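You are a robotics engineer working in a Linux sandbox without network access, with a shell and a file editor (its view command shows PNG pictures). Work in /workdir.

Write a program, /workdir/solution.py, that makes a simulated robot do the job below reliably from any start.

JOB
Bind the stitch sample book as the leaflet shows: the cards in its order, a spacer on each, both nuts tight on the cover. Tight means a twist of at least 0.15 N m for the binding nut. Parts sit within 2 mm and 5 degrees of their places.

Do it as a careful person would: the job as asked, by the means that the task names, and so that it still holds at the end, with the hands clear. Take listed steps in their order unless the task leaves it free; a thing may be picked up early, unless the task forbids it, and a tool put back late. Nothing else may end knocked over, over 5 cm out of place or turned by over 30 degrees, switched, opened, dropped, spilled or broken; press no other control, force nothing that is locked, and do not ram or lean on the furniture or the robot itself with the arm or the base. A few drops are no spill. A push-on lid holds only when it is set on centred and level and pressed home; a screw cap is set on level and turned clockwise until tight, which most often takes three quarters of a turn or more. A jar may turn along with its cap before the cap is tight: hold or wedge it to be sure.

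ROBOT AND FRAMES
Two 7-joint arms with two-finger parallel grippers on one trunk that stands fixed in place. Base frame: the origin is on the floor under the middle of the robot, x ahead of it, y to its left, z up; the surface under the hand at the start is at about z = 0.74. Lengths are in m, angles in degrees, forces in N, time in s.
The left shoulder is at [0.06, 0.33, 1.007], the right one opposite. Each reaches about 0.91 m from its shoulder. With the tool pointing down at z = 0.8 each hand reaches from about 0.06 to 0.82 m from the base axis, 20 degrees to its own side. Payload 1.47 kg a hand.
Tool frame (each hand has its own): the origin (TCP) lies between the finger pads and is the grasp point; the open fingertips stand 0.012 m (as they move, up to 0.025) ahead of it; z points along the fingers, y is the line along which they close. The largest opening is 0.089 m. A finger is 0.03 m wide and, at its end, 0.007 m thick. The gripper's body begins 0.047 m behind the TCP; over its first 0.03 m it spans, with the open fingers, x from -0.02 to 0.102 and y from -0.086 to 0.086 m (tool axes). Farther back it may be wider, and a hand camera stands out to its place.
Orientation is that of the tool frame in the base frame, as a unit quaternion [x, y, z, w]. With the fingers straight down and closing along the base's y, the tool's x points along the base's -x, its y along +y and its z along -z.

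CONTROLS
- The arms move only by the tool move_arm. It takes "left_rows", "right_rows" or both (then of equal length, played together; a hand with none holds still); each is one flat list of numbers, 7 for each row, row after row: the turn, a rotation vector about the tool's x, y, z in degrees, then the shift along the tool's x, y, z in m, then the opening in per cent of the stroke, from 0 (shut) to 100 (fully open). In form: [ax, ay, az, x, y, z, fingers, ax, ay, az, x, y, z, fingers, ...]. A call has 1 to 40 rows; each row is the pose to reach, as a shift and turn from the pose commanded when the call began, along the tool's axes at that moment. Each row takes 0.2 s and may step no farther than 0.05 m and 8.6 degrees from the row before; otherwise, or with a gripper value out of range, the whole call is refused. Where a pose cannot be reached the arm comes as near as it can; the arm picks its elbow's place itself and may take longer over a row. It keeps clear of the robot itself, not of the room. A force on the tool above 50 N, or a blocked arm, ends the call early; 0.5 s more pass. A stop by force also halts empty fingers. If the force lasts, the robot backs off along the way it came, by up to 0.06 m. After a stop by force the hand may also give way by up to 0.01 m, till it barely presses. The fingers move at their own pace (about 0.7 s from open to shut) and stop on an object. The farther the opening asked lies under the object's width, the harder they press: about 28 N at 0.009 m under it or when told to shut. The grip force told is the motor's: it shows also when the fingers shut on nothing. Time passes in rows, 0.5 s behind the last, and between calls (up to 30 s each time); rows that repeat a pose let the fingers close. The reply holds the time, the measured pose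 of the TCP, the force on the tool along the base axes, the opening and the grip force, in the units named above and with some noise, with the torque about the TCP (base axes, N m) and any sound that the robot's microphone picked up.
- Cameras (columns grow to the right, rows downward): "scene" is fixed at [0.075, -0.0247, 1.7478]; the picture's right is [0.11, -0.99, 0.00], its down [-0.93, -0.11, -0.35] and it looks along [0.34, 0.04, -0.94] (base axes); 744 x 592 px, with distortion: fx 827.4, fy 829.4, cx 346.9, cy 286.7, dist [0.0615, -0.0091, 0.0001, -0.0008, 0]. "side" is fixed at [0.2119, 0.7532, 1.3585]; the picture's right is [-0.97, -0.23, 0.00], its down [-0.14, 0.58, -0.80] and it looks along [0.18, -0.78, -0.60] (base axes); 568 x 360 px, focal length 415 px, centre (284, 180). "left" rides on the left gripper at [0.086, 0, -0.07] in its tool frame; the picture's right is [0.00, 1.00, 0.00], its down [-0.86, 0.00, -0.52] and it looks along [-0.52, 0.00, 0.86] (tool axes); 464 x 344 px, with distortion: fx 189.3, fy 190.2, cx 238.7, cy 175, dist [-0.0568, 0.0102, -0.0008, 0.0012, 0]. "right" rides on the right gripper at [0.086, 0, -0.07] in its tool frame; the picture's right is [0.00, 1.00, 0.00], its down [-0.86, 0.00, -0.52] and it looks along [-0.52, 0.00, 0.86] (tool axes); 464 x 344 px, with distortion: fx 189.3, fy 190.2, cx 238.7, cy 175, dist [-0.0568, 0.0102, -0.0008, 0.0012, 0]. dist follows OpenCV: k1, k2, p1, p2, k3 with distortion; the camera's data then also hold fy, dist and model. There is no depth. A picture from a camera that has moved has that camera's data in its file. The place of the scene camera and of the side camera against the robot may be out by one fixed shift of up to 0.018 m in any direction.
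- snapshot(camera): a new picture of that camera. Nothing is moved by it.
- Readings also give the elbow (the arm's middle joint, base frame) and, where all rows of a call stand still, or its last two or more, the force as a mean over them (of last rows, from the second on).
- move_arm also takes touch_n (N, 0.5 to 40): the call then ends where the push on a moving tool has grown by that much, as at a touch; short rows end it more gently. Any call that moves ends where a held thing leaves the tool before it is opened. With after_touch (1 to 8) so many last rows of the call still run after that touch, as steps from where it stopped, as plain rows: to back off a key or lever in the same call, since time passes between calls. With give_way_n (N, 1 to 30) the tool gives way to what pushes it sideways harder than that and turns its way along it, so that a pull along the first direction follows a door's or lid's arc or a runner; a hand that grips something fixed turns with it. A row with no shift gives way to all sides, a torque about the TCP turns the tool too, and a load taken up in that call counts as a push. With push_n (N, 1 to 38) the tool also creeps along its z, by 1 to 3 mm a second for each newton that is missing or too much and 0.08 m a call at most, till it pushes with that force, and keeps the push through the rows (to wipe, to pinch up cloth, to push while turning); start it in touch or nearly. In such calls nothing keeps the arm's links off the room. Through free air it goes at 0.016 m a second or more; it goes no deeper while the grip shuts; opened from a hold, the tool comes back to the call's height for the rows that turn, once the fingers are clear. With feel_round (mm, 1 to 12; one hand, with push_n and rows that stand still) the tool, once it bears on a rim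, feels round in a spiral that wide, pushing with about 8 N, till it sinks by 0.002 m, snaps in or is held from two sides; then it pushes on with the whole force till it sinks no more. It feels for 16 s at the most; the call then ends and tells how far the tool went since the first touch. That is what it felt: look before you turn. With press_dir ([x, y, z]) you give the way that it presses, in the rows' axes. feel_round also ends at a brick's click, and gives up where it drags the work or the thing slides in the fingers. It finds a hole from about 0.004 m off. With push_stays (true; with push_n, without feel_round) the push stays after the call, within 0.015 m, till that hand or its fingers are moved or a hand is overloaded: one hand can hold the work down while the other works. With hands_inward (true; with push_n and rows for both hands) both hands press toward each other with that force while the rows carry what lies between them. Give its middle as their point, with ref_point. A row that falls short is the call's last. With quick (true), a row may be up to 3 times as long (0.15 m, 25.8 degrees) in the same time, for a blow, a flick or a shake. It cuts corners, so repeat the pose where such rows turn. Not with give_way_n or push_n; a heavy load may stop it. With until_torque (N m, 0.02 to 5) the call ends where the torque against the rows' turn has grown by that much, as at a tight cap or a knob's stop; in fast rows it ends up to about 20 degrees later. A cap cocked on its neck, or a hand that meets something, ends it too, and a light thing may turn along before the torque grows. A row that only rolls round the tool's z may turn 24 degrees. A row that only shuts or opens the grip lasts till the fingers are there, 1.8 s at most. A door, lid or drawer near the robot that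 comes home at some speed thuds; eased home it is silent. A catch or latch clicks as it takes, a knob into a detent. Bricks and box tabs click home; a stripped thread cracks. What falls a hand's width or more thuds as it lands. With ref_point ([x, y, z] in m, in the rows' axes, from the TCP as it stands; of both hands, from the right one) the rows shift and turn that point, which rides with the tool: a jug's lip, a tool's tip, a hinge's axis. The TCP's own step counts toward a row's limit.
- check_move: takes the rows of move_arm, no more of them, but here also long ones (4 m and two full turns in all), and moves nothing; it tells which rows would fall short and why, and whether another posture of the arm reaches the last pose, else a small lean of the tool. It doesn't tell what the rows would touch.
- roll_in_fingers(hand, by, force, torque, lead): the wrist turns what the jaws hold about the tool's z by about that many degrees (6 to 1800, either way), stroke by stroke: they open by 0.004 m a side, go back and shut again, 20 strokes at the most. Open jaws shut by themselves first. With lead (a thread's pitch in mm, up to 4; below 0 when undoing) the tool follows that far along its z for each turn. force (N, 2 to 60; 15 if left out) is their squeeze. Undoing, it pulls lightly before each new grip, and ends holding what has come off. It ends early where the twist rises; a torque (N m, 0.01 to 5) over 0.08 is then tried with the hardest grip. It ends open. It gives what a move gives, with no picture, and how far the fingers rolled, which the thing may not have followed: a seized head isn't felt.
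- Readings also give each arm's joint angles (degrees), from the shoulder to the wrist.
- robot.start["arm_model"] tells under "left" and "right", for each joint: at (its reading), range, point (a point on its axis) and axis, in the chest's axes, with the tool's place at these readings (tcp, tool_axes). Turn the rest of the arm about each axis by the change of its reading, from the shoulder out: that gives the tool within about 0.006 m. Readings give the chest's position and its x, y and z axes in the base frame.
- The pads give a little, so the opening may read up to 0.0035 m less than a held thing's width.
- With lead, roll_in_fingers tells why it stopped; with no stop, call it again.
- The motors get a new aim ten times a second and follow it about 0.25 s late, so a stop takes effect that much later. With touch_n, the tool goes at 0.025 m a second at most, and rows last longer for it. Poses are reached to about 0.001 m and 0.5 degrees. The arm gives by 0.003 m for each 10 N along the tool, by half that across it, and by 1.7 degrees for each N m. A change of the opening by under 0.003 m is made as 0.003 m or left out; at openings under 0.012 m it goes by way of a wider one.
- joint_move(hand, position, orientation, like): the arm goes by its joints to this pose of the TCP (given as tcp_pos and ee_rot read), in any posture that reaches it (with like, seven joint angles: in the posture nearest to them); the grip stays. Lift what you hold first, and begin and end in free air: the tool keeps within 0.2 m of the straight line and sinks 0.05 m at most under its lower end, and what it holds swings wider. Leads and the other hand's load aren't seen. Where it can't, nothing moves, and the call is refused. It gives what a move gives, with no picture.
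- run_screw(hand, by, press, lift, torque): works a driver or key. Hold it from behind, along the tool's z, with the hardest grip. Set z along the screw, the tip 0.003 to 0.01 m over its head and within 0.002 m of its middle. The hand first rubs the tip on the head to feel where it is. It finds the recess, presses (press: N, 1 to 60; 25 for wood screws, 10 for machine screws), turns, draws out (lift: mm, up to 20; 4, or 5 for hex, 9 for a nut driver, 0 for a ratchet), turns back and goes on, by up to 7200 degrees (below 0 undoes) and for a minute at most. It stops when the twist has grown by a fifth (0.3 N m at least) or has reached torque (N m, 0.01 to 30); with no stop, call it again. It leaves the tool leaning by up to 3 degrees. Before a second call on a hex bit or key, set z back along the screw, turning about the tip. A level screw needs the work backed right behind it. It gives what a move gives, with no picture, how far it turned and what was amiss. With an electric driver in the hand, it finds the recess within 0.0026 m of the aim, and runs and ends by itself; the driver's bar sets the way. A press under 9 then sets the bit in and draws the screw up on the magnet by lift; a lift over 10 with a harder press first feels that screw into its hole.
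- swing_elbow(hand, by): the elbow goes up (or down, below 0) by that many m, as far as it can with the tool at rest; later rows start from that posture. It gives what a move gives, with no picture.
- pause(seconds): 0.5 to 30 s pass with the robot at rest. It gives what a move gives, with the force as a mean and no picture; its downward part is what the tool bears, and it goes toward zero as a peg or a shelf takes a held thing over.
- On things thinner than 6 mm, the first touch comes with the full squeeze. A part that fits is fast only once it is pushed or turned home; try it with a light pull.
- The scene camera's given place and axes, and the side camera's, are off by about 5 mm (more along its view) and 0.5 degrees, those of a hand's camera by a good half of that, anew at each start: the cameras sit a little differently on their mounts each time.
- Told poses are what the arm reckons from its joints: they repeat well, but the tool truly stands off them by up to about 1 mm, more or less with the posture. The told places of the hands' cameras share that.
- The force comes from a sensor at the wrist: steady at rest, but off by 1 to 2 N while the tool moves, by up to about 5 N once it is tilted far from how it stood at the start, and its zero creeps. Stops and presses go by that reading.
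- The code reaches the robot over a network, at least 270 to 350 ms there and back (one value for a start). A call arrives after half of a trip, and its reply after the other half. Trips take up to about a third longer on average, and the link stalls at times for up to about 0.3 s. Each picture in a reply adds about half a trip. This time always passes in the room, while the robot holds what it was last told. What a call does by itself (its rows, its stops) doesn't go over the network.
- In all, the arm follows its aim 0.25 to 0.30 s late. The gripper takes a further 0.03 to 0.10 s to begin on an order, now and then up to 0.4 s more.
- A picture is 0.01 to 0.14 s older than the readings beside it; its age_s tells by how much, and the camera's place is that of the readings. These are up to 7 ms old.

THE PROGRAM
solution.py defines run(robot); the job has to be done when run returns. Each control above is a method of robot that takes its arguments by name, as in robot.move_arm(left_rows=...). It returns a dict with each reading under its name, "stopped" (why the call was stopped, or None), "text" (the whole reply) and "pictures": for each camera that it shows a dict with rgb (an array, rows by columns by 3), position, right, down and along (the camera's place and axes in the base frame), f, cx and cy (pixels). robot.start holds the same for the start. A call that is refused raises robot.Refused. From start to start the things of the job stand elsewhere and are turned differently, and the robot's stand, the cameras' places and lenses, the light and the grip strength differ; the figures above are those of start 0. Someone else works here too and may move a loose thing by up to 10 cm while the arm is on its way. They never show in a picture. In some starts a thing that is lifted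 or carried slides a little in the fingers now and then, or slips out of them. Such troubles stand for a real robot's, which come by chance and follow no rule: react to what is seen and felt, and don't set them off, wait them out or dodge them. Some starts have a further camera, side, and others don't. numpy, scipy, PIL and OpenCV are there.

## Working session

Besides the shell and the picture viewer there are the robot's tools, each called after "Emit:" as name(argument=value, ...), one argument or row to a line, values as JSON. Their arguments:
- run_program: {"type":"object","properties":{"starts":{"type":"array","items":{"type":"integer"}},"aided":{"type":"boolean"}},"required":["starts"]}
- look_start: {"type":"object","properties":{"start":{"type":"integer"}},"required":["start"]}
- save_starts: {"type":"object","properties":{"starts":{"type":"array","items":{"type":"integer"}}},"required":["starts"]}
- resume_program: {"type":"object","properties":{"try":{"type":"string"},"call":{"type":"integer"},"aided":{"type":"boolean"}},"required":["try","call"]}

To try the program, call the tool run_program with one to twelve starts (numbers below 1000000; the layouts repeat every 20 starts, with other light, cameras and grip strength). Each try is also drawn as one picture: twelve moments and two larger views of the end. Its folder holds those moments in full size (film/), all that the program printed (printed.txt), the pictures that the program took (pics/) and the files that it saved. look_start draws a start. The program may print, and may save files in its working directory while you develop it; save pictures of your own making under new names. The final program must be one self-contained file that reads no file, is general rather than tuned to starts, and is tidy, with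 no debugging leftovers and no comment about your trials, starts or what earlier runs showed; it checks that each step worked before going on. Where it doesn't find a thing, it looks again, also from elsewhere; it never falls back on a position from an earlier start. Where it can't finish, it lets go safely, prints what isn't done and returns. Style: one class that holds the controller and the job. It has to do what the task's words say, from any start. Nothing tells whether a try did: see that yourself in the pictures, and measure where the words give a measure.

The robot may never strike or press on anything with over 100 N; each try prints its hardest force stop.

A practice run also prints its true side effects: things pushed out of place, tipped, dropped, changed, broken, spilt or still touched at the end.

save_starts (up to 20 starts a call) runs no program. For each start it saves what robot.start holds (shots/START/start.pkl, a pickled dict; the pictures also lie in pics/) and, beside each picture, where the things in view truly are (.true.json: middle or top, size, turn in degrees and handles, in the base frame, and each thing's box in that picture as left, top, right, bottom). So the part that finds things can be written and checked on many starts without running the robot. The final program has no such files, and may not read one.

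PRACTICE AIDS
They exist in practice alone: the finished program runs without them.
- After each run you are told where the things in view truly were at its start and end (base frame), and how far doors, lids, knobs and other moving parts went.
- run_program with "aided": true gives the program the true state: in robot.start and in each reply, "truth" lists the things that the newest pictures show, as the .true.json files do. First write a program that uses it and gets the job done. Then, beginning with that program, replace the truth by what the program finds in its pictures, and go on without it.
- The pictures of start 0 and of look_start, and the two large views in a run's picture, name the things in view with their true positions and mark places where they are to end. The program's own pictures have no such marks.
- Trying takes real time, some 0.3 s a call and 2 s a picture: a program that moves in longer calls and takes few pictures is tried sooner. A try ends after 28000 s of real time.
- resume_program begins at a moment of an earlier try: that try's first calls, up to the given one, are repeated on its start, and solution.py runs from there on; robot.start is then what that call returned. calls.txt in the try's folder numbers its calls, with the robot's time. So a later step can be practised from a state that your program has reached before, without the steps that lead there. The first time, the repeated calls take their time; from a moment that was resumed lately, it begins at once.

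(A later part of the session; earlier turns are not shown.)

```bash
cd /workdir; cat exp/d1.py; cat runs/024_start4/printed.txt | tail -20; grep -n "STAGE\|DROPP\|pressed\|REFERENCE\|nut height" runs/024_start4/trace.txt | cut -c1-170 | tail -50
```

```text
class Dropper(Binder):
    def __init__(self, robot):
        super().__init__(robot)
        self.rng = np.random.default_rng(int(abs(np.sum(robot.start['pictures']['scene']['position'])) * 1e6) + SEED)
        self.done = set()

    def maybe(self, key, p):
        if key not in self.done:
            self.done.add(key)
            if self.rng.random() < p:
                DROP.append(min(0.97, self.rng.uniform(0.25, 1.1)))
                print('DROPPING', key, 't%.0f' % self.readings['clock'])

    def thread_on(self):
        self.fresh = True
        if self.held.shape is SPACER or self.rng.random() < 0.6:
            self.maybe(self.layers, P_FLAT)
        return super().thread_on()

    def look_from(self, pose):
        if self.held and self.held.shape is not NUT:
            self.maybe(self.layers, P_FLAT)
        return super().look_from(pose)

    def set_nut(self):
        self.maybe(20 + len(self.fastened), P_NUT)
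        return super().set_nut()

make = Dropper
The book is bound and both nuts are tight.
wall 2534.928419113159 epoch 1798175412.4828064
48:STAGE ready 78.8 153 28
58:DROPPING 0 t98
93:pressed 0 0 -0.1
121:pressed 1 0 -0.5
148:pressed 2 0 -0.3
172:pressed 3 0 -0.5
202:pressed 4 0 -0.5
226:pressed 5 0 -0.8
259:pressed 6 0 -0.7
283:pressed 7 0 -0.7
308:pressed 8 0 -0.8
333:pressed 9 0.028 -0.9
341:REFERENCE -1.3 -1.1
345:pressed 9 -0.028 0.1
370:pressed 10 0.028 -0.1
375:pressed 10 -0.028 3.469e-15
377:STAGE stacked 607.9 1022 282
412:DROPPING 20 t663
540:REFERENCE -2.3 -2.2
545:nut height -0.3 True
796:nut height -0.3 True
```

```bash
cd /workdir; sed -n 305,420p runs/024_start4/trace.txt | cut -c1-200
```

```text
   #227 t502 w804 l n3 (0.4965 -0.0896 0.8372) y-90 j43 e[-0.6 0.6 -0.1 | 0.00 -0.00 0.19] F(-0.1 0.3 0) Tz0.00 g0.0/22    
   #228 t504 w806 l n7 (0.4967 -0.0906 0.8054) y-90 j42 e[0.4 0.4 0.0 | -0.00 -0.16 0.19] F(-0.3 0.4 -0.2) Tz0.00 g0.0/22 {'touch_n': 4}   
   #229 t506 w813 l n5 (0.4971 -0.0908 0.8006) y-90 j42 e[0.6 -0.0 0.0 | 0.00 -0.00 0.19] F(0 0.3 0.8) Tz0.01 g0.0/22 {'touch_n': 4}  stopped in row 5 (left hand): TOUCH 
pressed 8 0 -0.8
   #230 t508 w819 l n5 (0.4964 -0.0904 0.8369) y-90 j43 e[0.2 0.7 0.2 | 0.00 -0.00 0.19] F(-0.1 0.8 -0.2) Tz0.00 g0.0/22    
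   #231 t512 w823 l n16 (0.3198 0.3906 1.009) y-90 j91 e[-0.6 0.2 1.3 | 0.08 0.24 -0.08] F(-0.3 0.3 -0.2) Tz-0.01 g0.0/22    
   #232 t516 w826 r n14 (0.3305 -0.0904 0.8348) y180 j-136 e[-0.2 -0.1 1.3 | 0.11 -0.23 0.30] F(0 -0.1 0.1) Tz0.01 g36.0/0    
   #233 PIC 37 right
survey spacer 1 ((1 [328.4 -90.5 757.3 | 0.00 -0.14 -0.15] 0))
plan (right True False 0.276  [-0.0 0.0 20.5 | -0.00 -0.00 180.00])
   #234 t518 w829 r n3 (0.3286 -0.0912 0.8352) y180 j-136 e[-0.2 -0.7 0.9 | 0.11 -0.23 -0.27] F(-0.1 0.2 -0.2) Tz0.01 g30.0/0    
   #235 t521 w832 r n12 (0.3283 -0.0909 0.7781) y180 j-139 e[0.1 -0.4 0.5 | 0.11 -0.23 -0.27] F(0.3 0.3 -0.2) Tz0.01 g30.0/0 {'touch_n': 4}   
   #236 t523 w834 r n2 (0.3289 -0.0907 0.7785) y180 j-140 e[-0.5 -0.2 0.1 | -0.11 0.23 -0.27] F(0 0.2 0.1) Tz0.01 g16.0/18    
   #237 t525 w837 r n6 (0.3283 -0.0908 0.8363) y180 j-137 e[0.2 -0.2 -0.2 | -0.09 0.18 -0.21] F(0.1 0.4 -0.2) Tz0.01 g16.0/18    
   #238 t529 w841 r n15 (0.4802 -0.0909 0.8293) y90 j-65 e[-0.7 0.4 0.2 | 0.03 0.01 0.02] F(0 0.1 0.2) Tz0.01 g16.0/18    
   #239 PIC 38 right
held spacer 0.96 [0.1 -0.5 -0.3 | -0.00 -0.14 0.03] [479.9 -90.2 808.9 | -0.22 -0.07 -89.95]
jig 0.75 [0.3 0.2 -1.6 | 0.00 0.00 0.03]
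   #240 t531 w845 r n7 (0.4926 -0.091 0.819) y90 j-67 e[-0.7 0.4 -0.2 | 0.04 -0.13 0.00] F(-0.2 0.3 -0.3) Tz0.01 g16.0/18    
   #241 t534 w848 r n6 (0.4926 -0.0911 0.808) y90 j-68 e[-0.6 0.3 0.3 | 0.03 -0.10 0.00] F(0 0.2 0.2) Tz0.01 g16.0/18 {'touch_n': 3}   
   #242 PIC 39 right
held spacer 0.8 [-0.4 -0.0 0.3 | -0.00 -0.03 -0.02] [492.7 -89.9 787.7 | -0.23 -0.11 -89.99]
   #243 t535 w851 r n2 (0.492 -0.0907 0.8039) y90 j-68 e[-0.2 -0.3 0.6 | 0.03 -0.10 0.00] F(0.5 0.1 -0.3) Tz-0.01 g16.0/17 {'touch_n': 3}   
   #244 t537 w856 r n2 (0.492 -0.0907 0.804) y90 j-68 e[-0.2 -0.3 0.5 | 0.03 -0.10 0.00] F(0.2 0.3 -0.3) Tz0.01 g30.0/0    
   #245 t538 w857 r n5 (0.4922 -0.0909 0.8359) y90 j-66 e[-0.4 -0.0 0.2 | 0.02 -0.08 0.00] F(-0.1 0.2 -0.3) Tz0.01 g30.5/0    
   #246 t540 w858 r n3 (0.4956 -0.1179 0.8358) y90 j-69 e[-0.2 -0.3 0.3 | -0.08 0.24 0.08] F(-0.3 0.2 -0.4) Tz0.00 g0.0/21    
   #247 t542 w860 r n6 (0.4958 -0.1181 0.8072) y90 j-70 e[-0.4 -0.1 0.2 | -0.08 0.08 0.08] F(0.2 0.3 0.3) Tz0.01 g0.0/21 {'touch_n': 4}   
   #248 t544 w867 r n5 (0.4967 -0.1179 0.8025) y90 j-70 e[-0.2 0.8 -0.1 | -0.08 0.24 0.08] F(0.1 0.5 0.5) Tz0.00 g0.0/21 {'touch_n': 4}  stopped in row 5 (right hand): TOUCH 
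pressed 9 0.028 -0.9
   #249 t546 w875 r n5 (0.4961 -0.118 0.8359) y90 j-69 e[-0.3 0.2 0.2 | -0.08 0.24 0.08] F(0 0.2 -0.5) Tz0.00 g0.0/21    
   #250 t548 w876 r n4 (0.4961 -0.0622 0.8358) y90 j-63 e[-0.5 0.1 0.3 | -0.00 -0.32 0.24] F(0 0.3 -0.4) Tz0.01 g0.0/21    
   #251 t550 w878 r n6 (0.4958 -0.0614 0.8068) y90 j-64 e[0.3 -0.2 0.6 | 0.08 -0.24 0.24] F(0 0.3 0) Tz0.01 g0.0/21 {'touch_n': 4}   
   #252 t552 w886 r n5 (0.4966 -0.0611 0.8021) y90 j-64 e[0.6 0.6 0.0 | -0.00 -0.16 0.08] F(0 0.1 0.8) Tz0.01 g0.0/21 {'touch_n': 4}  stopped in row 5 (right hand): TOUCH 
   #253 t554 w894 r n5 (0.4957 -0.1395 0.8363) y90 j-70 e[0.2 0.4 -0.2 | -0.00 -0.16 0.08] F(-0.2 0.2 -0.2) Tz0.01 g0.0/21    
   #254 t556 w895 r n4 (0.4955 -0.1399 0.8183) y90 j-70 e[-0.2 0.2 0.1 | 0.08 -0.24 0.08] F(0 0.2 -0.1) Tz0.02 g0.0/21 {'touch_n': 2.5}   
   #255 t557 w900 r n5 (0.4958 -0.1396 0.8133) y90 j-71 e[0.1 0.5 -0.0 | -0.00 -0.16 0.08] F(-0.3 0.4 0.2) Tz0.01 g0.0/21 {'touch_n': 2.5}  stopped in row 5 (right hand): TOUCH 
REFERENCE -1.3 -1.1
   #256 t559 w905 r n5 (0.4957 -0.0615 0.8348) y90 j-62 e[0.2 -0.3 0.2 | 0.00 -0.00 0.08] F(-0.2 0.1 -0.2) Tz0.01 g0.0/21    
   #257 t562 w907 r n6 (0.4961 -0.0613 0.8063) y90 j-63 e[0.4 0.1 -0.0 | 0.08 0.08 0.08] F(-0.3 0.6 0) Tz0.01 g0.0/21 {'touch_n': 4}   
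   #258 t563 w916 r n5 (0.4965 -0.0613 0.8024) y90 j-63 e[0.4 0.5 0.1 | 0.08 0.08 0.08] F(0.2 0.2 0.9) Tz0.01 g0.0/21 {'touch_n': 4}  stopped in row 5 (right hand): TOUCH 
pressed 9 -0.028 0.1
   #259 t565 w925 r n5 (0.4963 -0.0616 0.8343) y90 j-62 e[0.1 0.3 0.7 | 0.00 -0.00 0.08] F(0.1 0.2 -0.3) Tz0.01 g0.0/21    
   #260 t568 w928 r n11 (0.3952 -0.3716 0.835) y90 j-90 e[0.5 -0.0 -0.0 | 0.00 0.16 -0.18] F(-0.1 0.3 0) Tz0.01 g75.5/0    
   #261 PIC 40 right
survey front cover 1 ((0.92 [396.8 -374.0 758.3 | 0.04 0.08 -90.13] 0))
plan (right True False 0.1621  [0.0 0.0 17.1 | 0.00 -0.00 180.00])
   #262 t571 w932 r n3 (0.3967 -0.3739 0.8348) y90 j-90 e[0.1 -0.1 0.2 | 0.08 0.08 -0.21] F(-0.2 0.5 0.2) Tz0.00 g69.5/0    
   #263 t574 w935 r n13 (0.3969 -0.3742 0.7737) y90 j-98 e[-0.2 0.1 0.4 | 0.08 0.08 -0.21] F(0.1 0.2 -0.1) Tz0.01 g69.5/0 {'touch_n': 4}   
   #264 t576 w938 r n2 (0.3973 -0.3742 0.774) y90 j-97 e[-0.2 0.5 0.1 | 0.00 0.00 -0.21] F(0 0.1 0) Tz0.01 g56.0/16    
   #265 t578 w941 r n7 (0.3969 -0.3741 0.835) y90 j-89 e[-0.1 -0.0 -0.0 | 0.00 0.16 -0.17] F(0.1 0.1 -0.5) Tz0.01 g56.0/17    
   #266 t581 w944 r n7 (0.4605 -0.26 0.825) y90 j-81 e[-0.1 0.4 0.0 | 0.00 -0.00 0.05] F(-0.1 -0.2 -0.1) Tz0.02 g56.0/16    
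   #267 t583 w949 r n9 (0.4605 -0.09 0.8241) y90 j-62 e[-0.1 0.1 0.9 | -0.00 -0.00 0.05] F(0 0.2 -0.2) Tz0.01 g56.0/17    
   #268 PIC 41 right
held front cover 0.95 [-0.0 0.1 1.2 | 0.02 -0.28 0.16] [460.4 -89.6 808.4 | -0.32 -0.15 -89.91]
jig 0.8 [0.7 0.2 -0.6 | 0.00 0.00 0.02]
   #269 t586 w954 r n7 (0.4726 -0.0906 0.8128) y90 j-64 e[-0.0 0.2 0.0 | -0.02 -0.28 -0.12] F(-0.2 0 0.2) Tz0.01 g56.0/17    
   #270 t588 w960 r n6 (0.4732 -0.0905 0.8019) y90 j-64 e[0.1 0.8 0.4 | -0.01 -0.22 -0.10] F(-0.1 0.1 0) Tz0.01 g56.0/17 {'touch_n': 3}   
   #271 PIC 42 right
held front cover 0.92 [0.4 0.0 -0.2 | 0.02 0.04 -0.01] [472.8 -90.5 785.9 | -0.25 -0.14 -89.92]
   #272 t590 w965 r n2 (0.4729 -0.0905 0.8001) y90 j-64 e[0.1 0.5 -0.2 | -0.01 -0.22 -0.10] F(-0.1 0 -0.1) Tz0.01 g56.0/16 {'touch_n': 3}   
   #273 t592 w969 r n2 (0.4729 -0.0905 0.8001) y90 j-64 e[0.1 0.5 -0.2 | -0.01 -0.22 -0.10] F(0 -0.2 0.2) Tz0.01 g70.5/0    
   #274 t593 w971 r n5 (0.4729 -0.0904 0.8348) y90 j-63 e[0.2 0.4 0.2 | -0.01 -0.18 -0.08] F(-0.1 -0.1 -0.1) Tz0.01 g70.5/0    
   #275 t595 w972 r n3 (0.4962 -0.1179 0.8346) y90 j-67 e[-0.2 0.3 0.4 | -0.08 -0.08 0.08] F(-0.3 0.1 -0.1) Tz0.01 g0.0/15    
   #276 t597 w975 r n6 (0.4966 -0.1175 0.809) y90 j-69 e[0.2 0.7 0.3 | -0.08 -0.08 0.08] F(0 0.4 0.2) Tz0.01 g0.0/15 {'touch_n': 4}   
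   #277 t599 w987 r n5 (0.4966 -0.1175 0.8052) y90 j-69 e[0.2 0.7 -0.1 | -0.08 -0.08 0.08] F(0 -0.1 1) Tz0.01 g0.0/15 {'touch_n': 4}  stopped in row 5 (right hand): TOUCH 
pressed 10 0.028 -0.1
   #278 t601 w997 r n4 (0.4963 -0.118 0.8355) y90 j-68 e[-0.3 0.4 -0.5 | -0.08 -0.08 0.08] F(-0.1 0.3 -0.2) Tz0.01 g0.0/15    
   #279 t602 w1000 r n4 (0.4968 -0.0616 0.8349) y90 j-62 e[0.1 0.8 0.1 | -0.08 -0.08 0.08] F(-0.4 0 -0.1) Tz0.01 g0.0/15    
   #280 t604 w1002 r n6 (0.4957 -0.0613 0.8093) y90 j-62 e[0.4 -0.3 0.0 | -0.08 -0.08 0.08] F(-0.1 0.1 0) Tz0.01 g0.0/15 {'touch_n': 4}   
   #281 t606 w1012 r n5 (0.4963 -0.0614 0.8053) y90 j-63 e[0.3 0.3 0.0 | -0.08 -0.08 0.08] F(-0.1 -0.1 0.9) Tz0.01 g0.0/15 {'touch_n': 4}  stopped in row 5 (right hand): TOUCH 
pressed 10 -0.028 3.469e-15
   #282 t608 w1022 r n4 (0.4959 -0.0619 0.8353) y90 j-62 e[-0.2 -0.1 -0.3 | -0.08 -0.08 0.08] F(-0.2 0.2 -0.2) Tz0.00 g0.0/15    
STAGE stacked 607.9 1022 282
   #283 t612 w1028 r n13 (0.3195 -0.3901 1.01) y90 j-82 e[-0.1 -0.5 0.5 | 0.08 0.24 0.16] F(0.1 0 -0.1) Tz0.01 g0.0/15    
   #284 t615 w1033 l n12 (0.5665 0.1702 0.85) y-90 j74 e[-0.1 -0.4 0.1 | 0.08 0.24 -0.08] F(-0.2 0.6 -0.1) Tz0.00 g88.7/0    
   #285 PIC 43 left
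   #286 t617 w1036 l n4 (0.6113 0.2056 0.8501) y-90 j80 e[-0.5 -0.2 -0.0 | 0.08 0.24 -0.08] F(-0.1 0.4 -0.2) Tz0.00 g88.7/0    
   #287 PIC 44 left
   #288 t619 w1039 l n5 (0.5215 0.205 0.8497) y-90 j76 e[0.1 -0.4 0.4 | 0.08 0.24 -0.08] F(-0.2 0.3 -0.6) Tz0.00 g88.7/0    
   #289 PIC 45 left
survey nut 3 ((0.66 [566.3 139.3 755.0 | 0.17 0.08 0.00] 0))
plan (left True True -0.6604 A [-0.0 0.1 17.9 | -0.07 -0.20 -90.00])
   #290 t623 w1045 l n5 (0.5669 0.1392 0.837) y-90 j71 e[0.2 -0.6 0.1 | 0.08 0.24 0.16] F(-0.4 0.2 -0.3) Tz0.01 g38.0/0    
   #291 t626 w1048 l n13 (0.5665 0.1394 0.7725) y-90 j71 e[-0.0 -0.2 0.4 | 0.08 0.24 0.16] F(-0.4 0.2 -0.2) Tz0.00 g38.0/0 {'touch_n': 4}   
   #292 t628 w1051 l n2 (0.5666 0.1391 0.7732) y-90 j71 e[0.3 -0.3 -0.3 | 0.24 -0.24 0.16] F(-0.3 0.3 0.1) Tz0.01 g23.5/17    
   #293 t630 w1055 l n7 (0.5665 0.1397 0.837) y-90 j71 e[-0.4 -0.1 0.1 | 0.19 -0.19 0.13] F(-0.2 0.3 -0.6) Tz0.00 g22.5/13    
   #294 t632 w1057 l n3 (0.5665 0.1397 0.8368) y-90 j71 e[-0.3 -0.1 0.3 | 0.16 -0.16 0.10] F(-0.3 0.5 -0.5) Tz0.00 g22.5/14    
aside [-120.0 -0.0 10.1 | 0.51 -0.00 -179.84]
   #295 t636 w1066 l n14 (0.474 0.0303 0.8368) y-0 j-32 e[0.3 -0.1 0.3 | -0.00 -0.27 0.12] F(-0.1 0.5 -0.9) Tz0.01 g22.5/14    
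   #296 t640 w1075 l n17 (0.474 0.03 0.7782) y-0 j-29 e[0.3 0.2 0.0 | -0.00 -0.26 0.12] F(-0.2 0.5 -0.7) Tz0.00 g22.5/14 {'touch_n': 3}  stopped in row 17 (left hand): TOUCH 
   #297 t641 w1077 l n2 (0.474 0.03 0.7782) y-0 j-29 e[0.3 0.2 0.0 | -0.00 -0.26 0.12] F(-0.1 0.5 -0.5) Tz0.00 g37.5/0    
   #298 t644 w1080 l n6 (0.4739 0.0307 0.8371) y-0 j-31 e[0.1 -0.5 -0.0 | -0.00 -0.21 0.10] F(-0.4 0.3 -0.6) Tz0.00 g37.5/0    
   #299 t647 w1085 l n14 (0.4737 0.0659 0.8501) y-90 j58 e[-0.0 -0.2 -0.0 | 0.24 0.08 -0.32] F(-0.2 0.4 -0.3) Tz0.00 g88.7/0    
   #300 PIC 46 left
   #301 t650 w1089 l n4 (0.5185 0.101 0.8502) y-90 j64 e[-0.1 0.0 -0.1 | 0.24 0.08 -0.32] F(-0.5 0 -0.7) Tz0.01 g88.7/0    
   #302 PIC 47 left
   #303 t652 w1092 l n5 (0.4288 0.1005 0.8503) y-90 j58 e[0.4 -0.3 -0.2 | -0.16 -0.00 -0.16] F(0 0.3 -0.4) Tz0.01 g88.7/0    
   #304 PIC 48 left
survey nut 3 ((0.69 [473.7 29.6 760.0 | 0.05 -0.08 0.00] 0))
plan (left True False 0.3103  [-0.0 0.0 17.9 | -0.00 0.00 -90.00])
   #305 t655 w1098 l n5 (0.4741 0.0297 0.8372) y-90 j55 e[-0.1 -0.4 -0.1 | -0.16 0.00 0.16] F(-0.2 0.1 -0.4) Tz0.00 g38.0/0    
   #306 t658 w1102 l n12 (0.4746 0.0298 0.7783) y-90 j55 e[-0.2 -0.9 -0.3 | -0.16 0.00 0.16] F(-0.2 0.2 -0.3) Tz0.00 g38.0/0 {'touch_n': 4}   
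   #307 t660 w1104 l n2 (0.4745 0.0297 0.7784) y-90 j55 e[-0.1 -0.8 -0.4 | -0.16 0.00 0.16] F(-0.2 -0.1 0) Tz0.00 g22.0/14    
   #308 PIC 49 left
hole 10.405953
nut [0.3 0.0 0.0 | -0.00 0.00 -0.00]
   #309 t663 w1110 l n6 (0.4741 0.0301 0.8372) y-90 j55 e[-0.5 -0.2 -0.1 | -0.13 0.00 0.13] F(-0.3 0.1 -0.8) Tz0.00 g22.0/14    
DROPPING 20 t663
INJECTED drop at row 1 of 5
   #310 t664 w1114 l n5 (0.4925 -0.054 0.8452) y-90 j48 e[-0.0 0.4 -0.1 | 0.16 0.00 0.00] F(-0.4 0.7 -0.4) Tz0.00 g31.5/0   the held thing left the tool 
   #311 PIC 50 left
nut False
   #312 t666 w1116 l n2 (0.4926 -0.0539 0.8453) y-90 j48 e[-0.1 0.2 -0.2 | 0.13 0.00 0.00] F(-0.1 0.1 -0.5) Tz0.01 g37.5/0    
   #313 t668 w1119 l n4 (0.4925 -0.018 0.8751) y-90 j51 e[-0.1 0.3 -0.0 | 0.08 -0.08 0.16] F(-0.4 0 -0.5) Tz0.00 g88.7/0    
   #314 PIC 51 left
   #315 t670 w1122 l n4 (0.5381 0.0172 0.8753) y-90 j57 e[-0.3 -0.3 -0.2 | 0.08 -0.08 0.16] F(-0.2 0.1 -0.4) Tz0.01 g88.7/0    
```

```bash
cd /workdir; sed -n 420,560p runs/024_start4/trace.txt | cut -c1-190
```

```text
   #315 t670 w1122 l n4 (0.5381 0.0172 0.8753) y-90 j57 e[-0.3 -0.3 -0.2 | 0.08 -0.08 0.16] F(-0.2 0.1 -0.4) Tz0.01 g88.7/0    
   #316 PIC 52 left
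   #317 t673 w1125 l n5 (0.4477 0.0169 0.8752) y-90 j51 e[-0.0 0.1 -0.1 | 0.08 -0.08 0.16] F(-0.2 0.4 -0.4) Tz0.00 g88.7/0    
   #318 PIC 53 left
survey nut 3 ((0.41 [463.6 -11.3 762.4 | 84.70 -36.03 -36.01] 90))
plan (left False True -4.97 ASB [-0.0 24.9 -4.0 | -69.30 -69.30 -69.27])
   #319 t676 w1131 l n3 (0.4635 0.0245 0.8753) y-90 j53 e[0.2 0.1 -0.2 | 0.08 -0.08 0.16] F(0 0.1 -0.1) Tz0.00 g88.7/0    
   #320 PIC 54 left
   #321 t678 w1134 l n4 (0.509 0.0604 0.8751) y-90 j59 e[-0.7 -0.4 -0.0 | 0.00 0.16 -0.16] F(-0.2 0.2 -0.7) Tz0.01 g88.7/0    
   #322 PIC 55 left
   #323 t681 w1137 l n5 (0.4184 0.0593 0.8752) y-90 j53 e[0.4 0.2 -0.1 | 0.00 0.16 -0.16] F(0 0.1 -0.7) Tz0.01 g88.7/0    
   #324 PIC 56 left
survey nut 3 ((0.6 [465.2 -10.5 760.0 | 87.14 26.15 26.18] 90))
plan (left True True -9.328 A [4.0 17.2 -18.8 | -81.55 -96.80 -69.74])
   #325 t686 w1145 l n8 (0.4579 0.0074 0.8366) y-72 j68 e[-0.3 0.2 0.4 | -0.01 -0.20 -0.22] F(-0.1 0.2 -0.4) Tz0.01 g37.5/0    
   #326 t689 w1157 l n12 (0.4583 0.0078 0.7921) y-72 j78 e[-0.4 -0.3 -0.1 | -0.01 -0.19 -0.21] F(-0.1 0.6 -0.6) Tz0.00 g37.5/0 {'touch_n': 4}  stopped in row 11 (left hand): TOUCH 
   #327 t691 w1163 l n5 (0.4578 0.0069 0.8373) y-72 j68 e[0.4 0.4 -0.1 | 0.08 -0.26 -0.19] F(-0.1 0.2 -0.4) Tz0.01 g37.5/0    
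   #328 t694 w1166 l n8 (0.4652 0.0256 0.8744) y-90 j54 e[-0.1 -0.0 0.7 | 0.24 0.08 -0.16] F(0 0 -0.4) Tz0.00 g88.7/0    
   #329 PIC 57 left
   #330 t696 w1168 l n4 (0.5101 0.0605 0.8749) y-90 j60 e[-0.0 0.1 0.2 | -0.16 -0.00 -0.16] F(0.1 0 -0.5) Tz0.01 g88.7/0    
   #331 PIC 58 left
   #332 t698 w1171 l n5 (0.4197 0.0607 0.8756) y-90 j53 e[-0.2 0.5 -0.5 | -0.16 -0.00 -0.16] F(-0.2 0.5 -0.5) Tz0.01 g88.7/0    
   #333 PIC 59 left
survey nut 3 ((0.51 [464.1 -10.4 768.2 | -0.01 0.03 0.00] 0))
plan (left True True -9.344 A [-0.0 15.3 13.2 | -18.79 -18.84 -88.57])
   #334 t704 w1182 l n6 (0.4638 0.0047 0.8369) y-90 j88 e[0.1 0.3 0.2 | -0.35 -0.01 0.09] F(-0.2 0.3 -0.2) Tz0.03 g38.0/0    
   #335 t707 w1190 l n12 (0.465 0.0044 0.7969) y-90 j94 e[0.4 -0.9 0.4 | 0.27 0.24 -0.03] F(-0.1 0.3 0) Tz0.02 g38.5/0 {'touch_n': 4}  stopped in row 11 (left hand): TOUCH 
   #336 t708 w1197 l n5 (0.4639 0.0047 0.8363) y-90 j88 e[-0.1 0.2 0.8 | 0.27 0.08 -0.03] F(-0.2 0.1 -0.1) Tz0.02 g38.5/0    
   #337 t711 w1200 l n6 (0.4644 0.0254 0.8747) y-90 j54 e[0.2 -0.3 0.4 | 0.00 -0.00 0.00] F(-0.2 0 -0.2) Tz0.01 g88.7/0    
   #338 PIC 60 left
   #339 t713 w1202 l n4 (0.5092 0.0603 0.8742) y-90 j60 e[0.3 -0.1 0.9 | -0.16 -0.00 0.00] F(0 0.2 -0.3) Tz0.01 g88.7/0    
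   #340 PIC 61 left
   #341 t715 w1206 l n5 (0.4192 0.0601 0.8748) y-90 j53 e[0.5 -0.1 0.3 | 0.00 -0.00 0.00] F(0 0.3 -0.4) Tz0.01 g88.7/0    
   #342 PIC 62 left
survey nut 3 ((0.6 [465.5 -9.9 757.1 | 87.28 25.48 25.51] 90))
plan (left True True -8.569 A [4.2 19.0 -19.7 | -71.52 -88.59 -75.46])
   #343 t721 w1216 l n6 (0.4588 0.0087 0.8373) y-72 j46 e[0.5 -0.3 -0.1 | 0.21 -0.06 0.06] F(-0.1 0 -0.2) Tz0.01 g38.5/0    
   #344 t724 w1222 l n13 (0.4584 0.0094 0.7757) y-72 j52 e[-0.4 -0.1 0.3 | -0.06 0.15 -0.06] F(-0.3 0.2 -0.6) Tz0.02 g38.5/0 {'touch_n': 4}   
   #345 t726 w1235 l n2 (0.4587 0.0091 0.7761) y-72 j52 e[0.0 -0.3 -0.1 | 0.01 0.23 -0.12] F(0.6 1.7 0) Tz0.02 g22.5/14    
   #346 t729 w1246 l n7 (0.4578 0.0095 0.837) y-72 j48 e[-0.6 0.5 -0.1 | -0.06 0.11 -0.04] F(0.3 0 -0.5) Tz0.00 g22.5/14    
   #347 t730 w1248 l n3 (0.4578 0.0095 0.837) y-72 j48 e[-0.5 0.4 -0.0 | -0.05 0.08 -0.03] F(0 -0.1 -0.8) Tz0.01 g22.5/14    
aside [-121.7 6.1 12.0 | 17.18 -107.01 -131.77]
   #348 t734 w1254 l n13 (0.4563 0.0306 0.8375) y-0 j-69 e[0.4 0.3 -0.3 | -0.03 0.24 0.36] F(-0.2 0.1 -0.9) Tz0.00 g22.5/14    
   #349 t738 w1262 l n18 (0.456 0.0302 0.7752) y-0 j-71 e[-0.2 0.7 0.1 | 0.07 0.23 -0.10] F(-1 0.3 0.4) Tz0.00 g22.5/14 {'touch_n': 3}  stopped in row 18 (left hand): TOUCH 
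   #350 t740 w1264 l n2 (0.456 0.0302 0.7752) y-0 j-71 e[-0.2 0.7 0.1 | 0.07 0.23 -0.10] F(-0.2 0.1 -0.4) Tz0.00 g37.5/0    
   #351 t742 w1267 l n7 (0.4559 0.0308 0.8375) y-0 j-69 e[0.0 -0.1 -0.5 | 0.05 0.19 -0.08] F(-0.2 -0.1 -0.5) Tz0.01 g37.5/0    
   #352 t747 w1273 l n17 (0.3201 0.3903 1.009) y-90 j59 e[-0.3 -0.1 0.6 | -0.32 0.16 0.00] F(0 0.1 -0.4) Tz0.01 g37.5/0    
   #353 t749 w1275 r n7 (0.3272 -0.3057 0.848) y90 j-71 e[-0.4 -1.2 -0.0 | 0.32 0.16 0.32] F(0.5 0.1 0) Tz0.01 g88.7/0    
   #354 PIC 63 right
   #355 t751 w1278 r n4 (0.2831 -0.3394 0.8473) y90 j-75 e[0.9 -0.3 0.7 | 0.24 0.24 0.32] F(0.4 0.1 -0.1) Tz0.01 g88.7/0    
   #356 PIC 64 right
   #357 t753 w1281 r n5 (0.3738 -0.34 0.8477) y90 j-79 e[0.3 0.4 0.3 | 0.00 -0.00 0.32] F(0.2 -0.1 0.1) Tz0.01 g88.7/0    
   #358 PIC 65 right
survey nut 3 ((0.82 [328.9 -269.3 760.1 | -0.27 -0.04 0.00] 0))
plan (right True False 0.1098  [0.0 0.0 17.9 | -0.00 -0.00 90.00])
   #359 t757 w1286 r n5 (0.3289 -0.2689 0.8351) y90 j-66 e[0.4 -0.0 -0.1 | 0.00 0.16 -0.16] F(0.4 -0.1 0.3) Tz0.01 g38.0/0    
   #360 t760 w1289 r n12 (0.3288 -0.2693 0.7754) y90 j-69 e[0.0 -0.1 0.5 | 0.16 -0.00 -0.32] F(0 0.1 0.1) Tz0.01 g38.0/0 {'touch_n': 4}   
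   #361 t762 w1291 r n2 (0.3289 -0.2693 0.7756) y90 j-69 e[0.0 -0.0 0.3 | 0.00 0.16 -0.16] F(0.1 -0.1 0.1) Tz0.01 g23.5/17    
   #362 PIC 66 right
hole 11.600807
nut [-1.4 0.4 0.0 | -0.00 0.00 0.00]
   #363 t765 w1296 r n6 (0.3288 -0.2696 0.8351) y90 j-66 e[-0.3 -0.1 -0.1 | 0.00 0.13 -0.13] F(0.2 0 -0.2) Tz0.01 g23.5/16    
   #364 t767 w1299 r n7 (0.4923 -0.2254 0.843) y90 j-80 e[0.6 0.5 -0.0 | -0.00 0.16 -0.16] F(0.1 0 -0.1) Tz0.01 g23.5/16    
   #365 PIC 67 right
hole 11.148033
nut [0.0 -0.0 0.0 | -0.00 0.00 -0.00]
post [1.0 0.2 0.0 | 0.00 0.00 0.00]
   #366 t769 w1303 r n5 (0.4973 -0.1391 0.8434) y90 j-71 e[0.4 -0.1 -0.4 | -0.00 -0.00 -0.16] F(0.3 -0.4 -0.4) Tz0.02 g23.5/17    
   #367 t771 w1306 r n6 (0.4975 -0.1391 0.8259) y90 j-72 e[0.4 0.1 -0.3 | 0.08 -0.08 -0.16] F(0.4 -0.4 -0.1) Tz0.01 g23.5/16    
   #368 t774 w1310 r n10 (0.4976 -0.1398 0.8197) y90 j-72 e[-0.3 0.2 -0.0 | 0.07 -0.07 -0.15] F(0.4 0 0.3) Tz0.01 g23.5/17 {'touch_n': 3}  stopped in row 8 (right hand): TOUCH 
on tip 0.1001
   #369 t775 w1316 r n4 (0.4938 -0.1399 0.8212) y90 j-72 e[-0.4 0.6 0.0 | -0.00 -0.00 -0.16] F(0.1 -0.1 -0.2) Tz0.01 g23.5/16    
weight (0 -0.3 0.1)
   #371 t779 w1325 r n5 (0.4927 -0.1401 0.8169) y90 j-72 e[-0.6 -0.6 0.0 | 0.08 -0.08 -0.15] F(0.2 0.1 0.3) Tz0.00 g23.5/16 {'touch_n': 3}  stopped in row 5 (right hand): TOUCH 
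   #372 t781 w1328 r n2 (0.4927 -0.1401 0.8169) y90 j-72 e[-0.6 -0.6 0.0 | 0.08 -0.08 -0.15] F(0.2 0.2 0.1) Tz0.01 g38.0/0    
   #373 t782 w1329 r n3 (0.4927 -0.1401 0.8169) y90 j-72 e[-0.5 -0.1 -0.0 | 0.08 -0.08 -0.16] F(0.2 0.1 0.4) Tz0.01 g38.0/0    
   #374 t784 w1331 r n6 (0.4929 -0.1397 0.8167) y-174 j-164 e[-0.1 -0.0 0.2 | -0.12 -0.14 -0.06] F(0.2 0.4 -0.1) Tz0.01 g34.8/0    
   #375 t789 w1353 r n15 (0.4938 -0.1394 0.8162) y-150 j152 e[-1.0 -0.2 -0.9 | 0.04 -0.10 0.60] F(-0.8 -0.5 2.8) Tz0.03 g24.0/17 {'until_torque': 0.1}   
stroke 151.7 None
   #376 t793 w1359 r n15 (0.4933 -0.1391 0.8157) y170 j-148 e[-0.4 0.7 -0.4 | -0.12 -0.21 -0.17] F(1 -0.5 0.3) Tz0.01 g36.0/0    
   #377 t797 w1380 r n15 (0.4926 -0.14 0.8147) y-166 j166 e[0.4 -0.3 -0.1 | 0.11 0.19 0.55] F(-0.4 -0.4 0.2) Tz0.02 g24.0/16 {'until_torque': 0.1}   
stroke 166.2 None
   #378 t801 w1385 r n15 (0.4932 -0.139 0.8149) y168 j-146 e[-0.2 0.6 -0.3 | 0.12 -0.31 -0.22] F(0.2 -0.2 0.3) Tz0.02 g36.0/0    
   #379 t805 w1404 r n15 (0.4927 -0.1402 0.8142) y-168 j168 e[0.4 -0.7 -0.3 | 0.21 0.02 0.64] F(1.1 -0.6 0.9) Tz0.01 g22.5/11 {'until_torque': 0.1}   
stroke 167.8 None
   #380 t809 w1411 r n15 (0.4932 -0.1405 0.814) y168 j-146 e[-0.4 -1.0 -0.1 | 0.00 -0.01 0.10] F(0.6 0 0.1) Tz0.01 g35.5/0    
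   #381 t814 w1431 r n15 (0.4929 -0.1402 0.8135) y-168 j168 e[0.2 -0.5 -0.3 | -0.02 -0.01 0.54] F(1.4 -2.1 1) Tz0.01 g24.0/15 {'until_torque': 0.1}   
stroke 168.4 None
   #382 t818 w1438 r n16 (0.493 -0.1397 0.8129) y168 j-146 e[0.0 -0.0 0.3 | -0.10 0.12 0.12] F(0.5 0.2 0.5) Tz0.01 g36.0/0    
   #383 t823 w1461 r n15 (0.4928 -0.14 0.8124) y-168 j168 e[0.3 -0.3 -0.0 | -0.00 0.09 0.34] F(0.6 -1.1 0.3) Tz0.03 g22.5/11 {'until_torque': 0.1}   
stroke 168 None
   #384 t827 w1468 r n15 (0.4928 -0.139 0.8128) y168 j-146 e[0.4 0.6 -0.4 | 0.24 -0.17 0.10] F(0.1 -0.1 0.1) Tz0.01 g36.0/0    
   #385 t831 w1492 r n15 (0.493 -0.1396 0.8122) y-168 j168 e[-0.0 -0.1 -0.5 | 0.04 0.23 0.55] F(0.3 -1.6 0.1) Tz0.03 g24.0/15 {'until_torque': 0.1}   
stroke 168.1 None
   #386 t835 w1498 r n16 (0.493 -0.1394 0.8119) y168 j-146 e[0.0 0.1 -0.2 | -0.15 -0.10 -0.05] F(0 0.2 0) Tz0.01 g36.5/0    
   #387 t839 w1528 r n15 (0.4931 -0.1397 0.8113) y-168 j168 e[-0.1 -0.2 -0.3 | 0.09 0.03 0.31] F(-0.2 -0.2 0.4) Tz0.00 g22.0/10 {'until_torque': 0.1}   
stroke 168 None
   #388 t844 w1535 r n15 (0.4931 -0.14 0.8111) y168 j-146 e[-0.2 -0.5 -0.1 | -0.21 0.16 0.07] F(0.5 0.3 0.5) Tz0.01 g35.5/0    
   #389 t848 w1566 r n15 (0.4931 -0.1394 0.8105) y-168 j168 e[-0.1 0.2 -0.2 | 0.24 0.15 0.53] F(0.4 0.2 0.6) Tz-0.01 g24.0/15 {'until_torque': 0.1}   
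stroke 168.2 None
   #390 t852 w1576 r n16 (0.4931 -0.1391 0.8103) y169 j-146 e[0.0 0.5 -0.0 | 0.16 -0.02 -0.08] F(-0.3 0 0.4) Tz0.02 g36.5/0    
   #391 t856 w1609 r n15 (0.493 -0.1397 0.8098) y-167 j168 e[0.1 -0.2 -0.3 | -0.11 -0.13 0.40] F(0.6 -0.3 0.4) Tz0.00 g22.0/10 {'until_torque': 0.1}   
stroke 168.2 None
   #392 t861 w1620 r n16 (0.4926 -0.1392 0.8095) y169 j-146 e[0.5 0.2 0.0 | -0.11 -0.11 -0.09] F(0.2 0.4 1) Tz0.01 g35.5/0    
   #393 t865 w1649 r n15 (0.4927 -0.1397 0.8092) y-167 j168 e[0.3 -0.2 -0.4 | -0.01 0.14 0.61] F(-0.2 -0.6 0.3) Tz0.01 g24.0/15 {'until_torque': 0.1}   
stroke 168.1 None
   #394 t869 w1657 r n16 (0.493 -0.1396 0.8091) y169 j-146 e[-0.1 -0.1 -0.3 | -0.09 -0.09 -0.09] F(0.4 -0.1 0.4) Tz0.01 g36.5/0    
   #395 t872 w1670 r n15 (0.4926 -0.1395 0.8087) y3 j12 e[-0.4 0.0 -0.2 | -0.14 -0.05 0.56] F(0.5 -0.4 0.7) Tz-0.06 g22.0/11 {'until_torque': 0.1}  stopped in row 9 (right hand): the torque 
stroke 12.5 stopped in row 9 (right hand): the torque grew by the amount asked; the commanded pose is now the measured one
   #396 t874 w1673 r n2 (0.4924 -0.1393 0.8087) y4 j11 e[-0.5 -0.2 -0.2 | -0.14 -0.05 0.18] F(0.6 -0.2 0.5) Tz0.01 g35.5/0    
   #397 t879 w1688 r n38 (0.4921 -0.1398 0.8087) y-26 j40 e[-0.5 0.7 -0.2 | -0.10 -0.24 0.14] F(0.8 0.3 0.3) Tz-0.05 g22.5/27 {'until_torque': 0.26}  stopped in row 13 (right hand): the torq
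stroke 40.3 stopped in row 13 (right hand): the torque grew by the amount asked; the commanded pose is now the measured one
   #398 t881 w1691 r n2 (0.4921 -0.1397 0.8087) y-26 j40 e[-0.6 0.6 -0.2 | -0.10 -0.24 -0.00] F(0.5 0.2 0.4) Tz0.01 g39.5/0    
   #399 t882 w1692 r n4 (0.4923 -0.1401 0.8351) y-26 j43 e[-0.1 0.7 -0.1 | -0.08 -0.19 -0.00] F(0.3 0.4 0.4) Tz0.01 g39.5/0    
   #400 t884 w1695 r n6 (0.4923 -0.1401 0.835) y-0 j17 e[-0.5 0.5 -0.0 | -0.11 -0.11 -0.08] F(0.6 0.5 0.4) Tz0.01 g0.0/23    
   #401 t886 w1696 r n3 (0.4923 -0.1395 0.8221) y-0 j16 e[-0.5 -0.1 0.2 | -0.11 -0.11 0.03] F(0.3 0.4 0.6) Tz0.01 g0.0/23 {'touch_n': 3}   
   #402 t888 w1700 r n5 (0.4925 -0.1398 0.816) y-0 j16 e[-0.3 0.2 0.1 | -0.11 -0.11 -0.08] F(0.7 0.4 0.6) Tz0.01 g0.0/22 {'touch_n': 3}  stopped in row 5 (right hand): TOUCH 
   #403 t892 w1704 r n15 (0.4914 -0.09 0.8347) y90 j-64 e[-0.3 -0.5 0.3 | 0.00 0.00 -0.00] F(0.4 0.3 0.4) Tz0.02 g0.0/23    
   #404 t894 w1707 r n6 (0.4911 -0.0894 0.8094) y90 j-65 e[0.3 -0.8 -0.1 | 0.08 -0.08 -0.00] F(0.4 0.5 0.4) Tz0.02 g0.0/22 {'touch_n': 2.5}   
   #405 t896 w1712 r n5 (0.4914 -0.0901 0.8031) y90 j-65 e[-0.4 -0.5 -0.0 | 0.00 0.00 -0.08] F(0.1 0.4 0.9) Tz0.02 g0.0/23 {'touch_n': 2.5}  stopped in row 5 (right hand): TOUCH 
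REFERENCE -2.3 -2.2
   #406 t898 w1718 r n5 (0.4914 -0.1396 0.8329) y90 j-69 e[-0.0 -1.4 -0.1 | 0.00 0.00 -0.00] F(0.6 0.1 0.5) Tz0.01 g0.0/23    
   #407 t899 w1719 r n3 (0.4922 -0.1398 0.8198) y90 j-70 e[-0.2 -0.6 0.3 | 0.16 -0.00 -0.00] F(0.5 0.4 0.5) Tz0.01 g0.0/22 {'touch_n': 3}   
   #408 t901 w1722 r n5 (0.4928 -0.1396 0.8158) y90 j-70 e[-0.0 -0.0 -0.0 | 0.00 0.00 -0.00] F(0.4 0.1 0.7) Tz0.02 g0.0/22 {'touch_n': 3}  stopped in row 4 (right hand): TOUCH 
   #409 t903 w1725 r n4 (0.4926 -0.1396 0.833) y90 j-69 e[-0.0 -0.2 -0.2 | 0.00 0.00 -0.00] F(0.4 0.1 0.1) Tz0.01 g0.0/22    
nut height -0.3 True
   #410 t905 w1727 r n6 (0.4794 -0.004 0.8461) y90 j-54 e[0.5 -0.3 -0.3 | 0.08 -0.08 0.08] F(0.3 0.1 0.2) Tz0.01 g88.7/0    
   #411 PIC 68 right
   #412 t907 w1730 r n4 (0.4342 -0.0394 0.8461) y90 j-53 e[0.1 -0.5 -0.3 | 0.00 -0.16 0.08] F(0.4 0.2 0.5) Tz0.01 g88.7/0    
   #413 PIC 69 right
   #414 t909 w1733 r n5 (0.525 -0.0397 0.8457) y90 j-61 e[-0.2 0.3 0.1 | 0.16 0.00 0.08] F(0.1 0.1 0.2) Tz0.02 g88.7/0    
   #415 PIC 70 right
survey nut 3 ((0.56 [470.7 31.0 756.1 | 68.86 -70.14 -70.00] 90))
plan (right True True 2.445 A [-0.0 21.9 -4.0 | -69.36 -69.36 -69.23])
   #416 t914 w1739 r n14 (0.4743 0.0305 0.8328) y179 j-135 e[0.4 -0.4 -0.0 | -0.12 -0.11 -0.02] F(0.4 0 0.2) Tz0.01 g37.5/0    
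   #417 t917 w1742 r n11 (0.474 0.0308 0.7778) y179 j-134 e[0.7 -0.2 0.2 | 0.00 0.00 -0.02] F(0.1 0.4 0.2) Tz0.02 g37.5/0 {'touch_n': 4}   
   #418 t919 w1744 r n2 (0.4741 0.0309 0.7781) y179 j-134 e[0.6 -0.0 -0.1 | -0.00 -0.11 -0.02] F(0.2 0.3 0.5) Tz0.02 g22.0/13    
   #419 t921 w1747 r n6 (0.4751 0.0306 0.8327) y179 j-135 e[-0.5 -0.3 0.1 | -0.12 -0.09 0.10] F(0.5 0.1 -0.1) Tz0.01 g22.0/14    
   #420 t922 w1748 r n3 (0.475 0.0306 0.8326) y179 j-135 e[-0.3 -0.3 0.2 | -0.09 -0.07 -0.04] F(0.4 0.1 -0.1) Tz0.01 g22.0/14    
aside [-125.9 0.0 13.3 | 51.28 -51.31 -79.01]
   #421 t927 w1755 r n17 (0.4716 0.024 0.8326) y90 j-84 e[-0.2 -0.4 0.1 | 0.18 -0.16 0.04] F(0.3 0.2 -0.4) Tz0.03 g22.0/13    
```

```bash
cd /workdir; cat dev/pp.py; ls runs/024_start4/ runs/024_start4/film; ls runs/024_start4/pics | sed -n 1,10p; python3 dev/pp.py 4 0.9 024_start4:49 024_start4:50 024_start4:51 024_start4:54 024_start4:57 024_start4:60 024_start4:62 024_start4:67
```

```text
# usage: pp.py cols scale run:id ...   (id may be negative: from the end)
exec(open('dev/geo.py').read())
cols,sc=int(sys.argv[1]),float(sys.argv[2]);ims=[];cache={}
for a in sys.argv[3:]:
    run,i=a.split(':');L=cache.setdefault(run,None) or load(run);cache[run]=L;i=int(i)%len(L)
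    t,c,r,last=L[i];v=make_view(r['pictures'][c]);v.free[:]=1
    ims.append(draw(v,[],sc*464/v.rgb.shape[1],None,f'{run} {i} {c}')[:int(sc*280)])
sheet(ims,cols)
runs/024_start4/:
calls.txt
film
film.png
log.pkl
pics
printed.txt
solution.py
state_ready.pkl
state_stacked.pkl
trace.txt

runs/024_start4/film:
00_0s.png
01_52s.png
02_100s.png
03_150s.png
04_212s.png
05_301s.png
06_469s.png
07_647s.png
08_848s.png
09_992s.png
10_1164s.png
11_1359s.png
000_left.json
000_left.png
000_right.json
000_right.png
000_scene.json
000_scene.png
000_side.json
000_side.png
004_right.json
004_right.png
```

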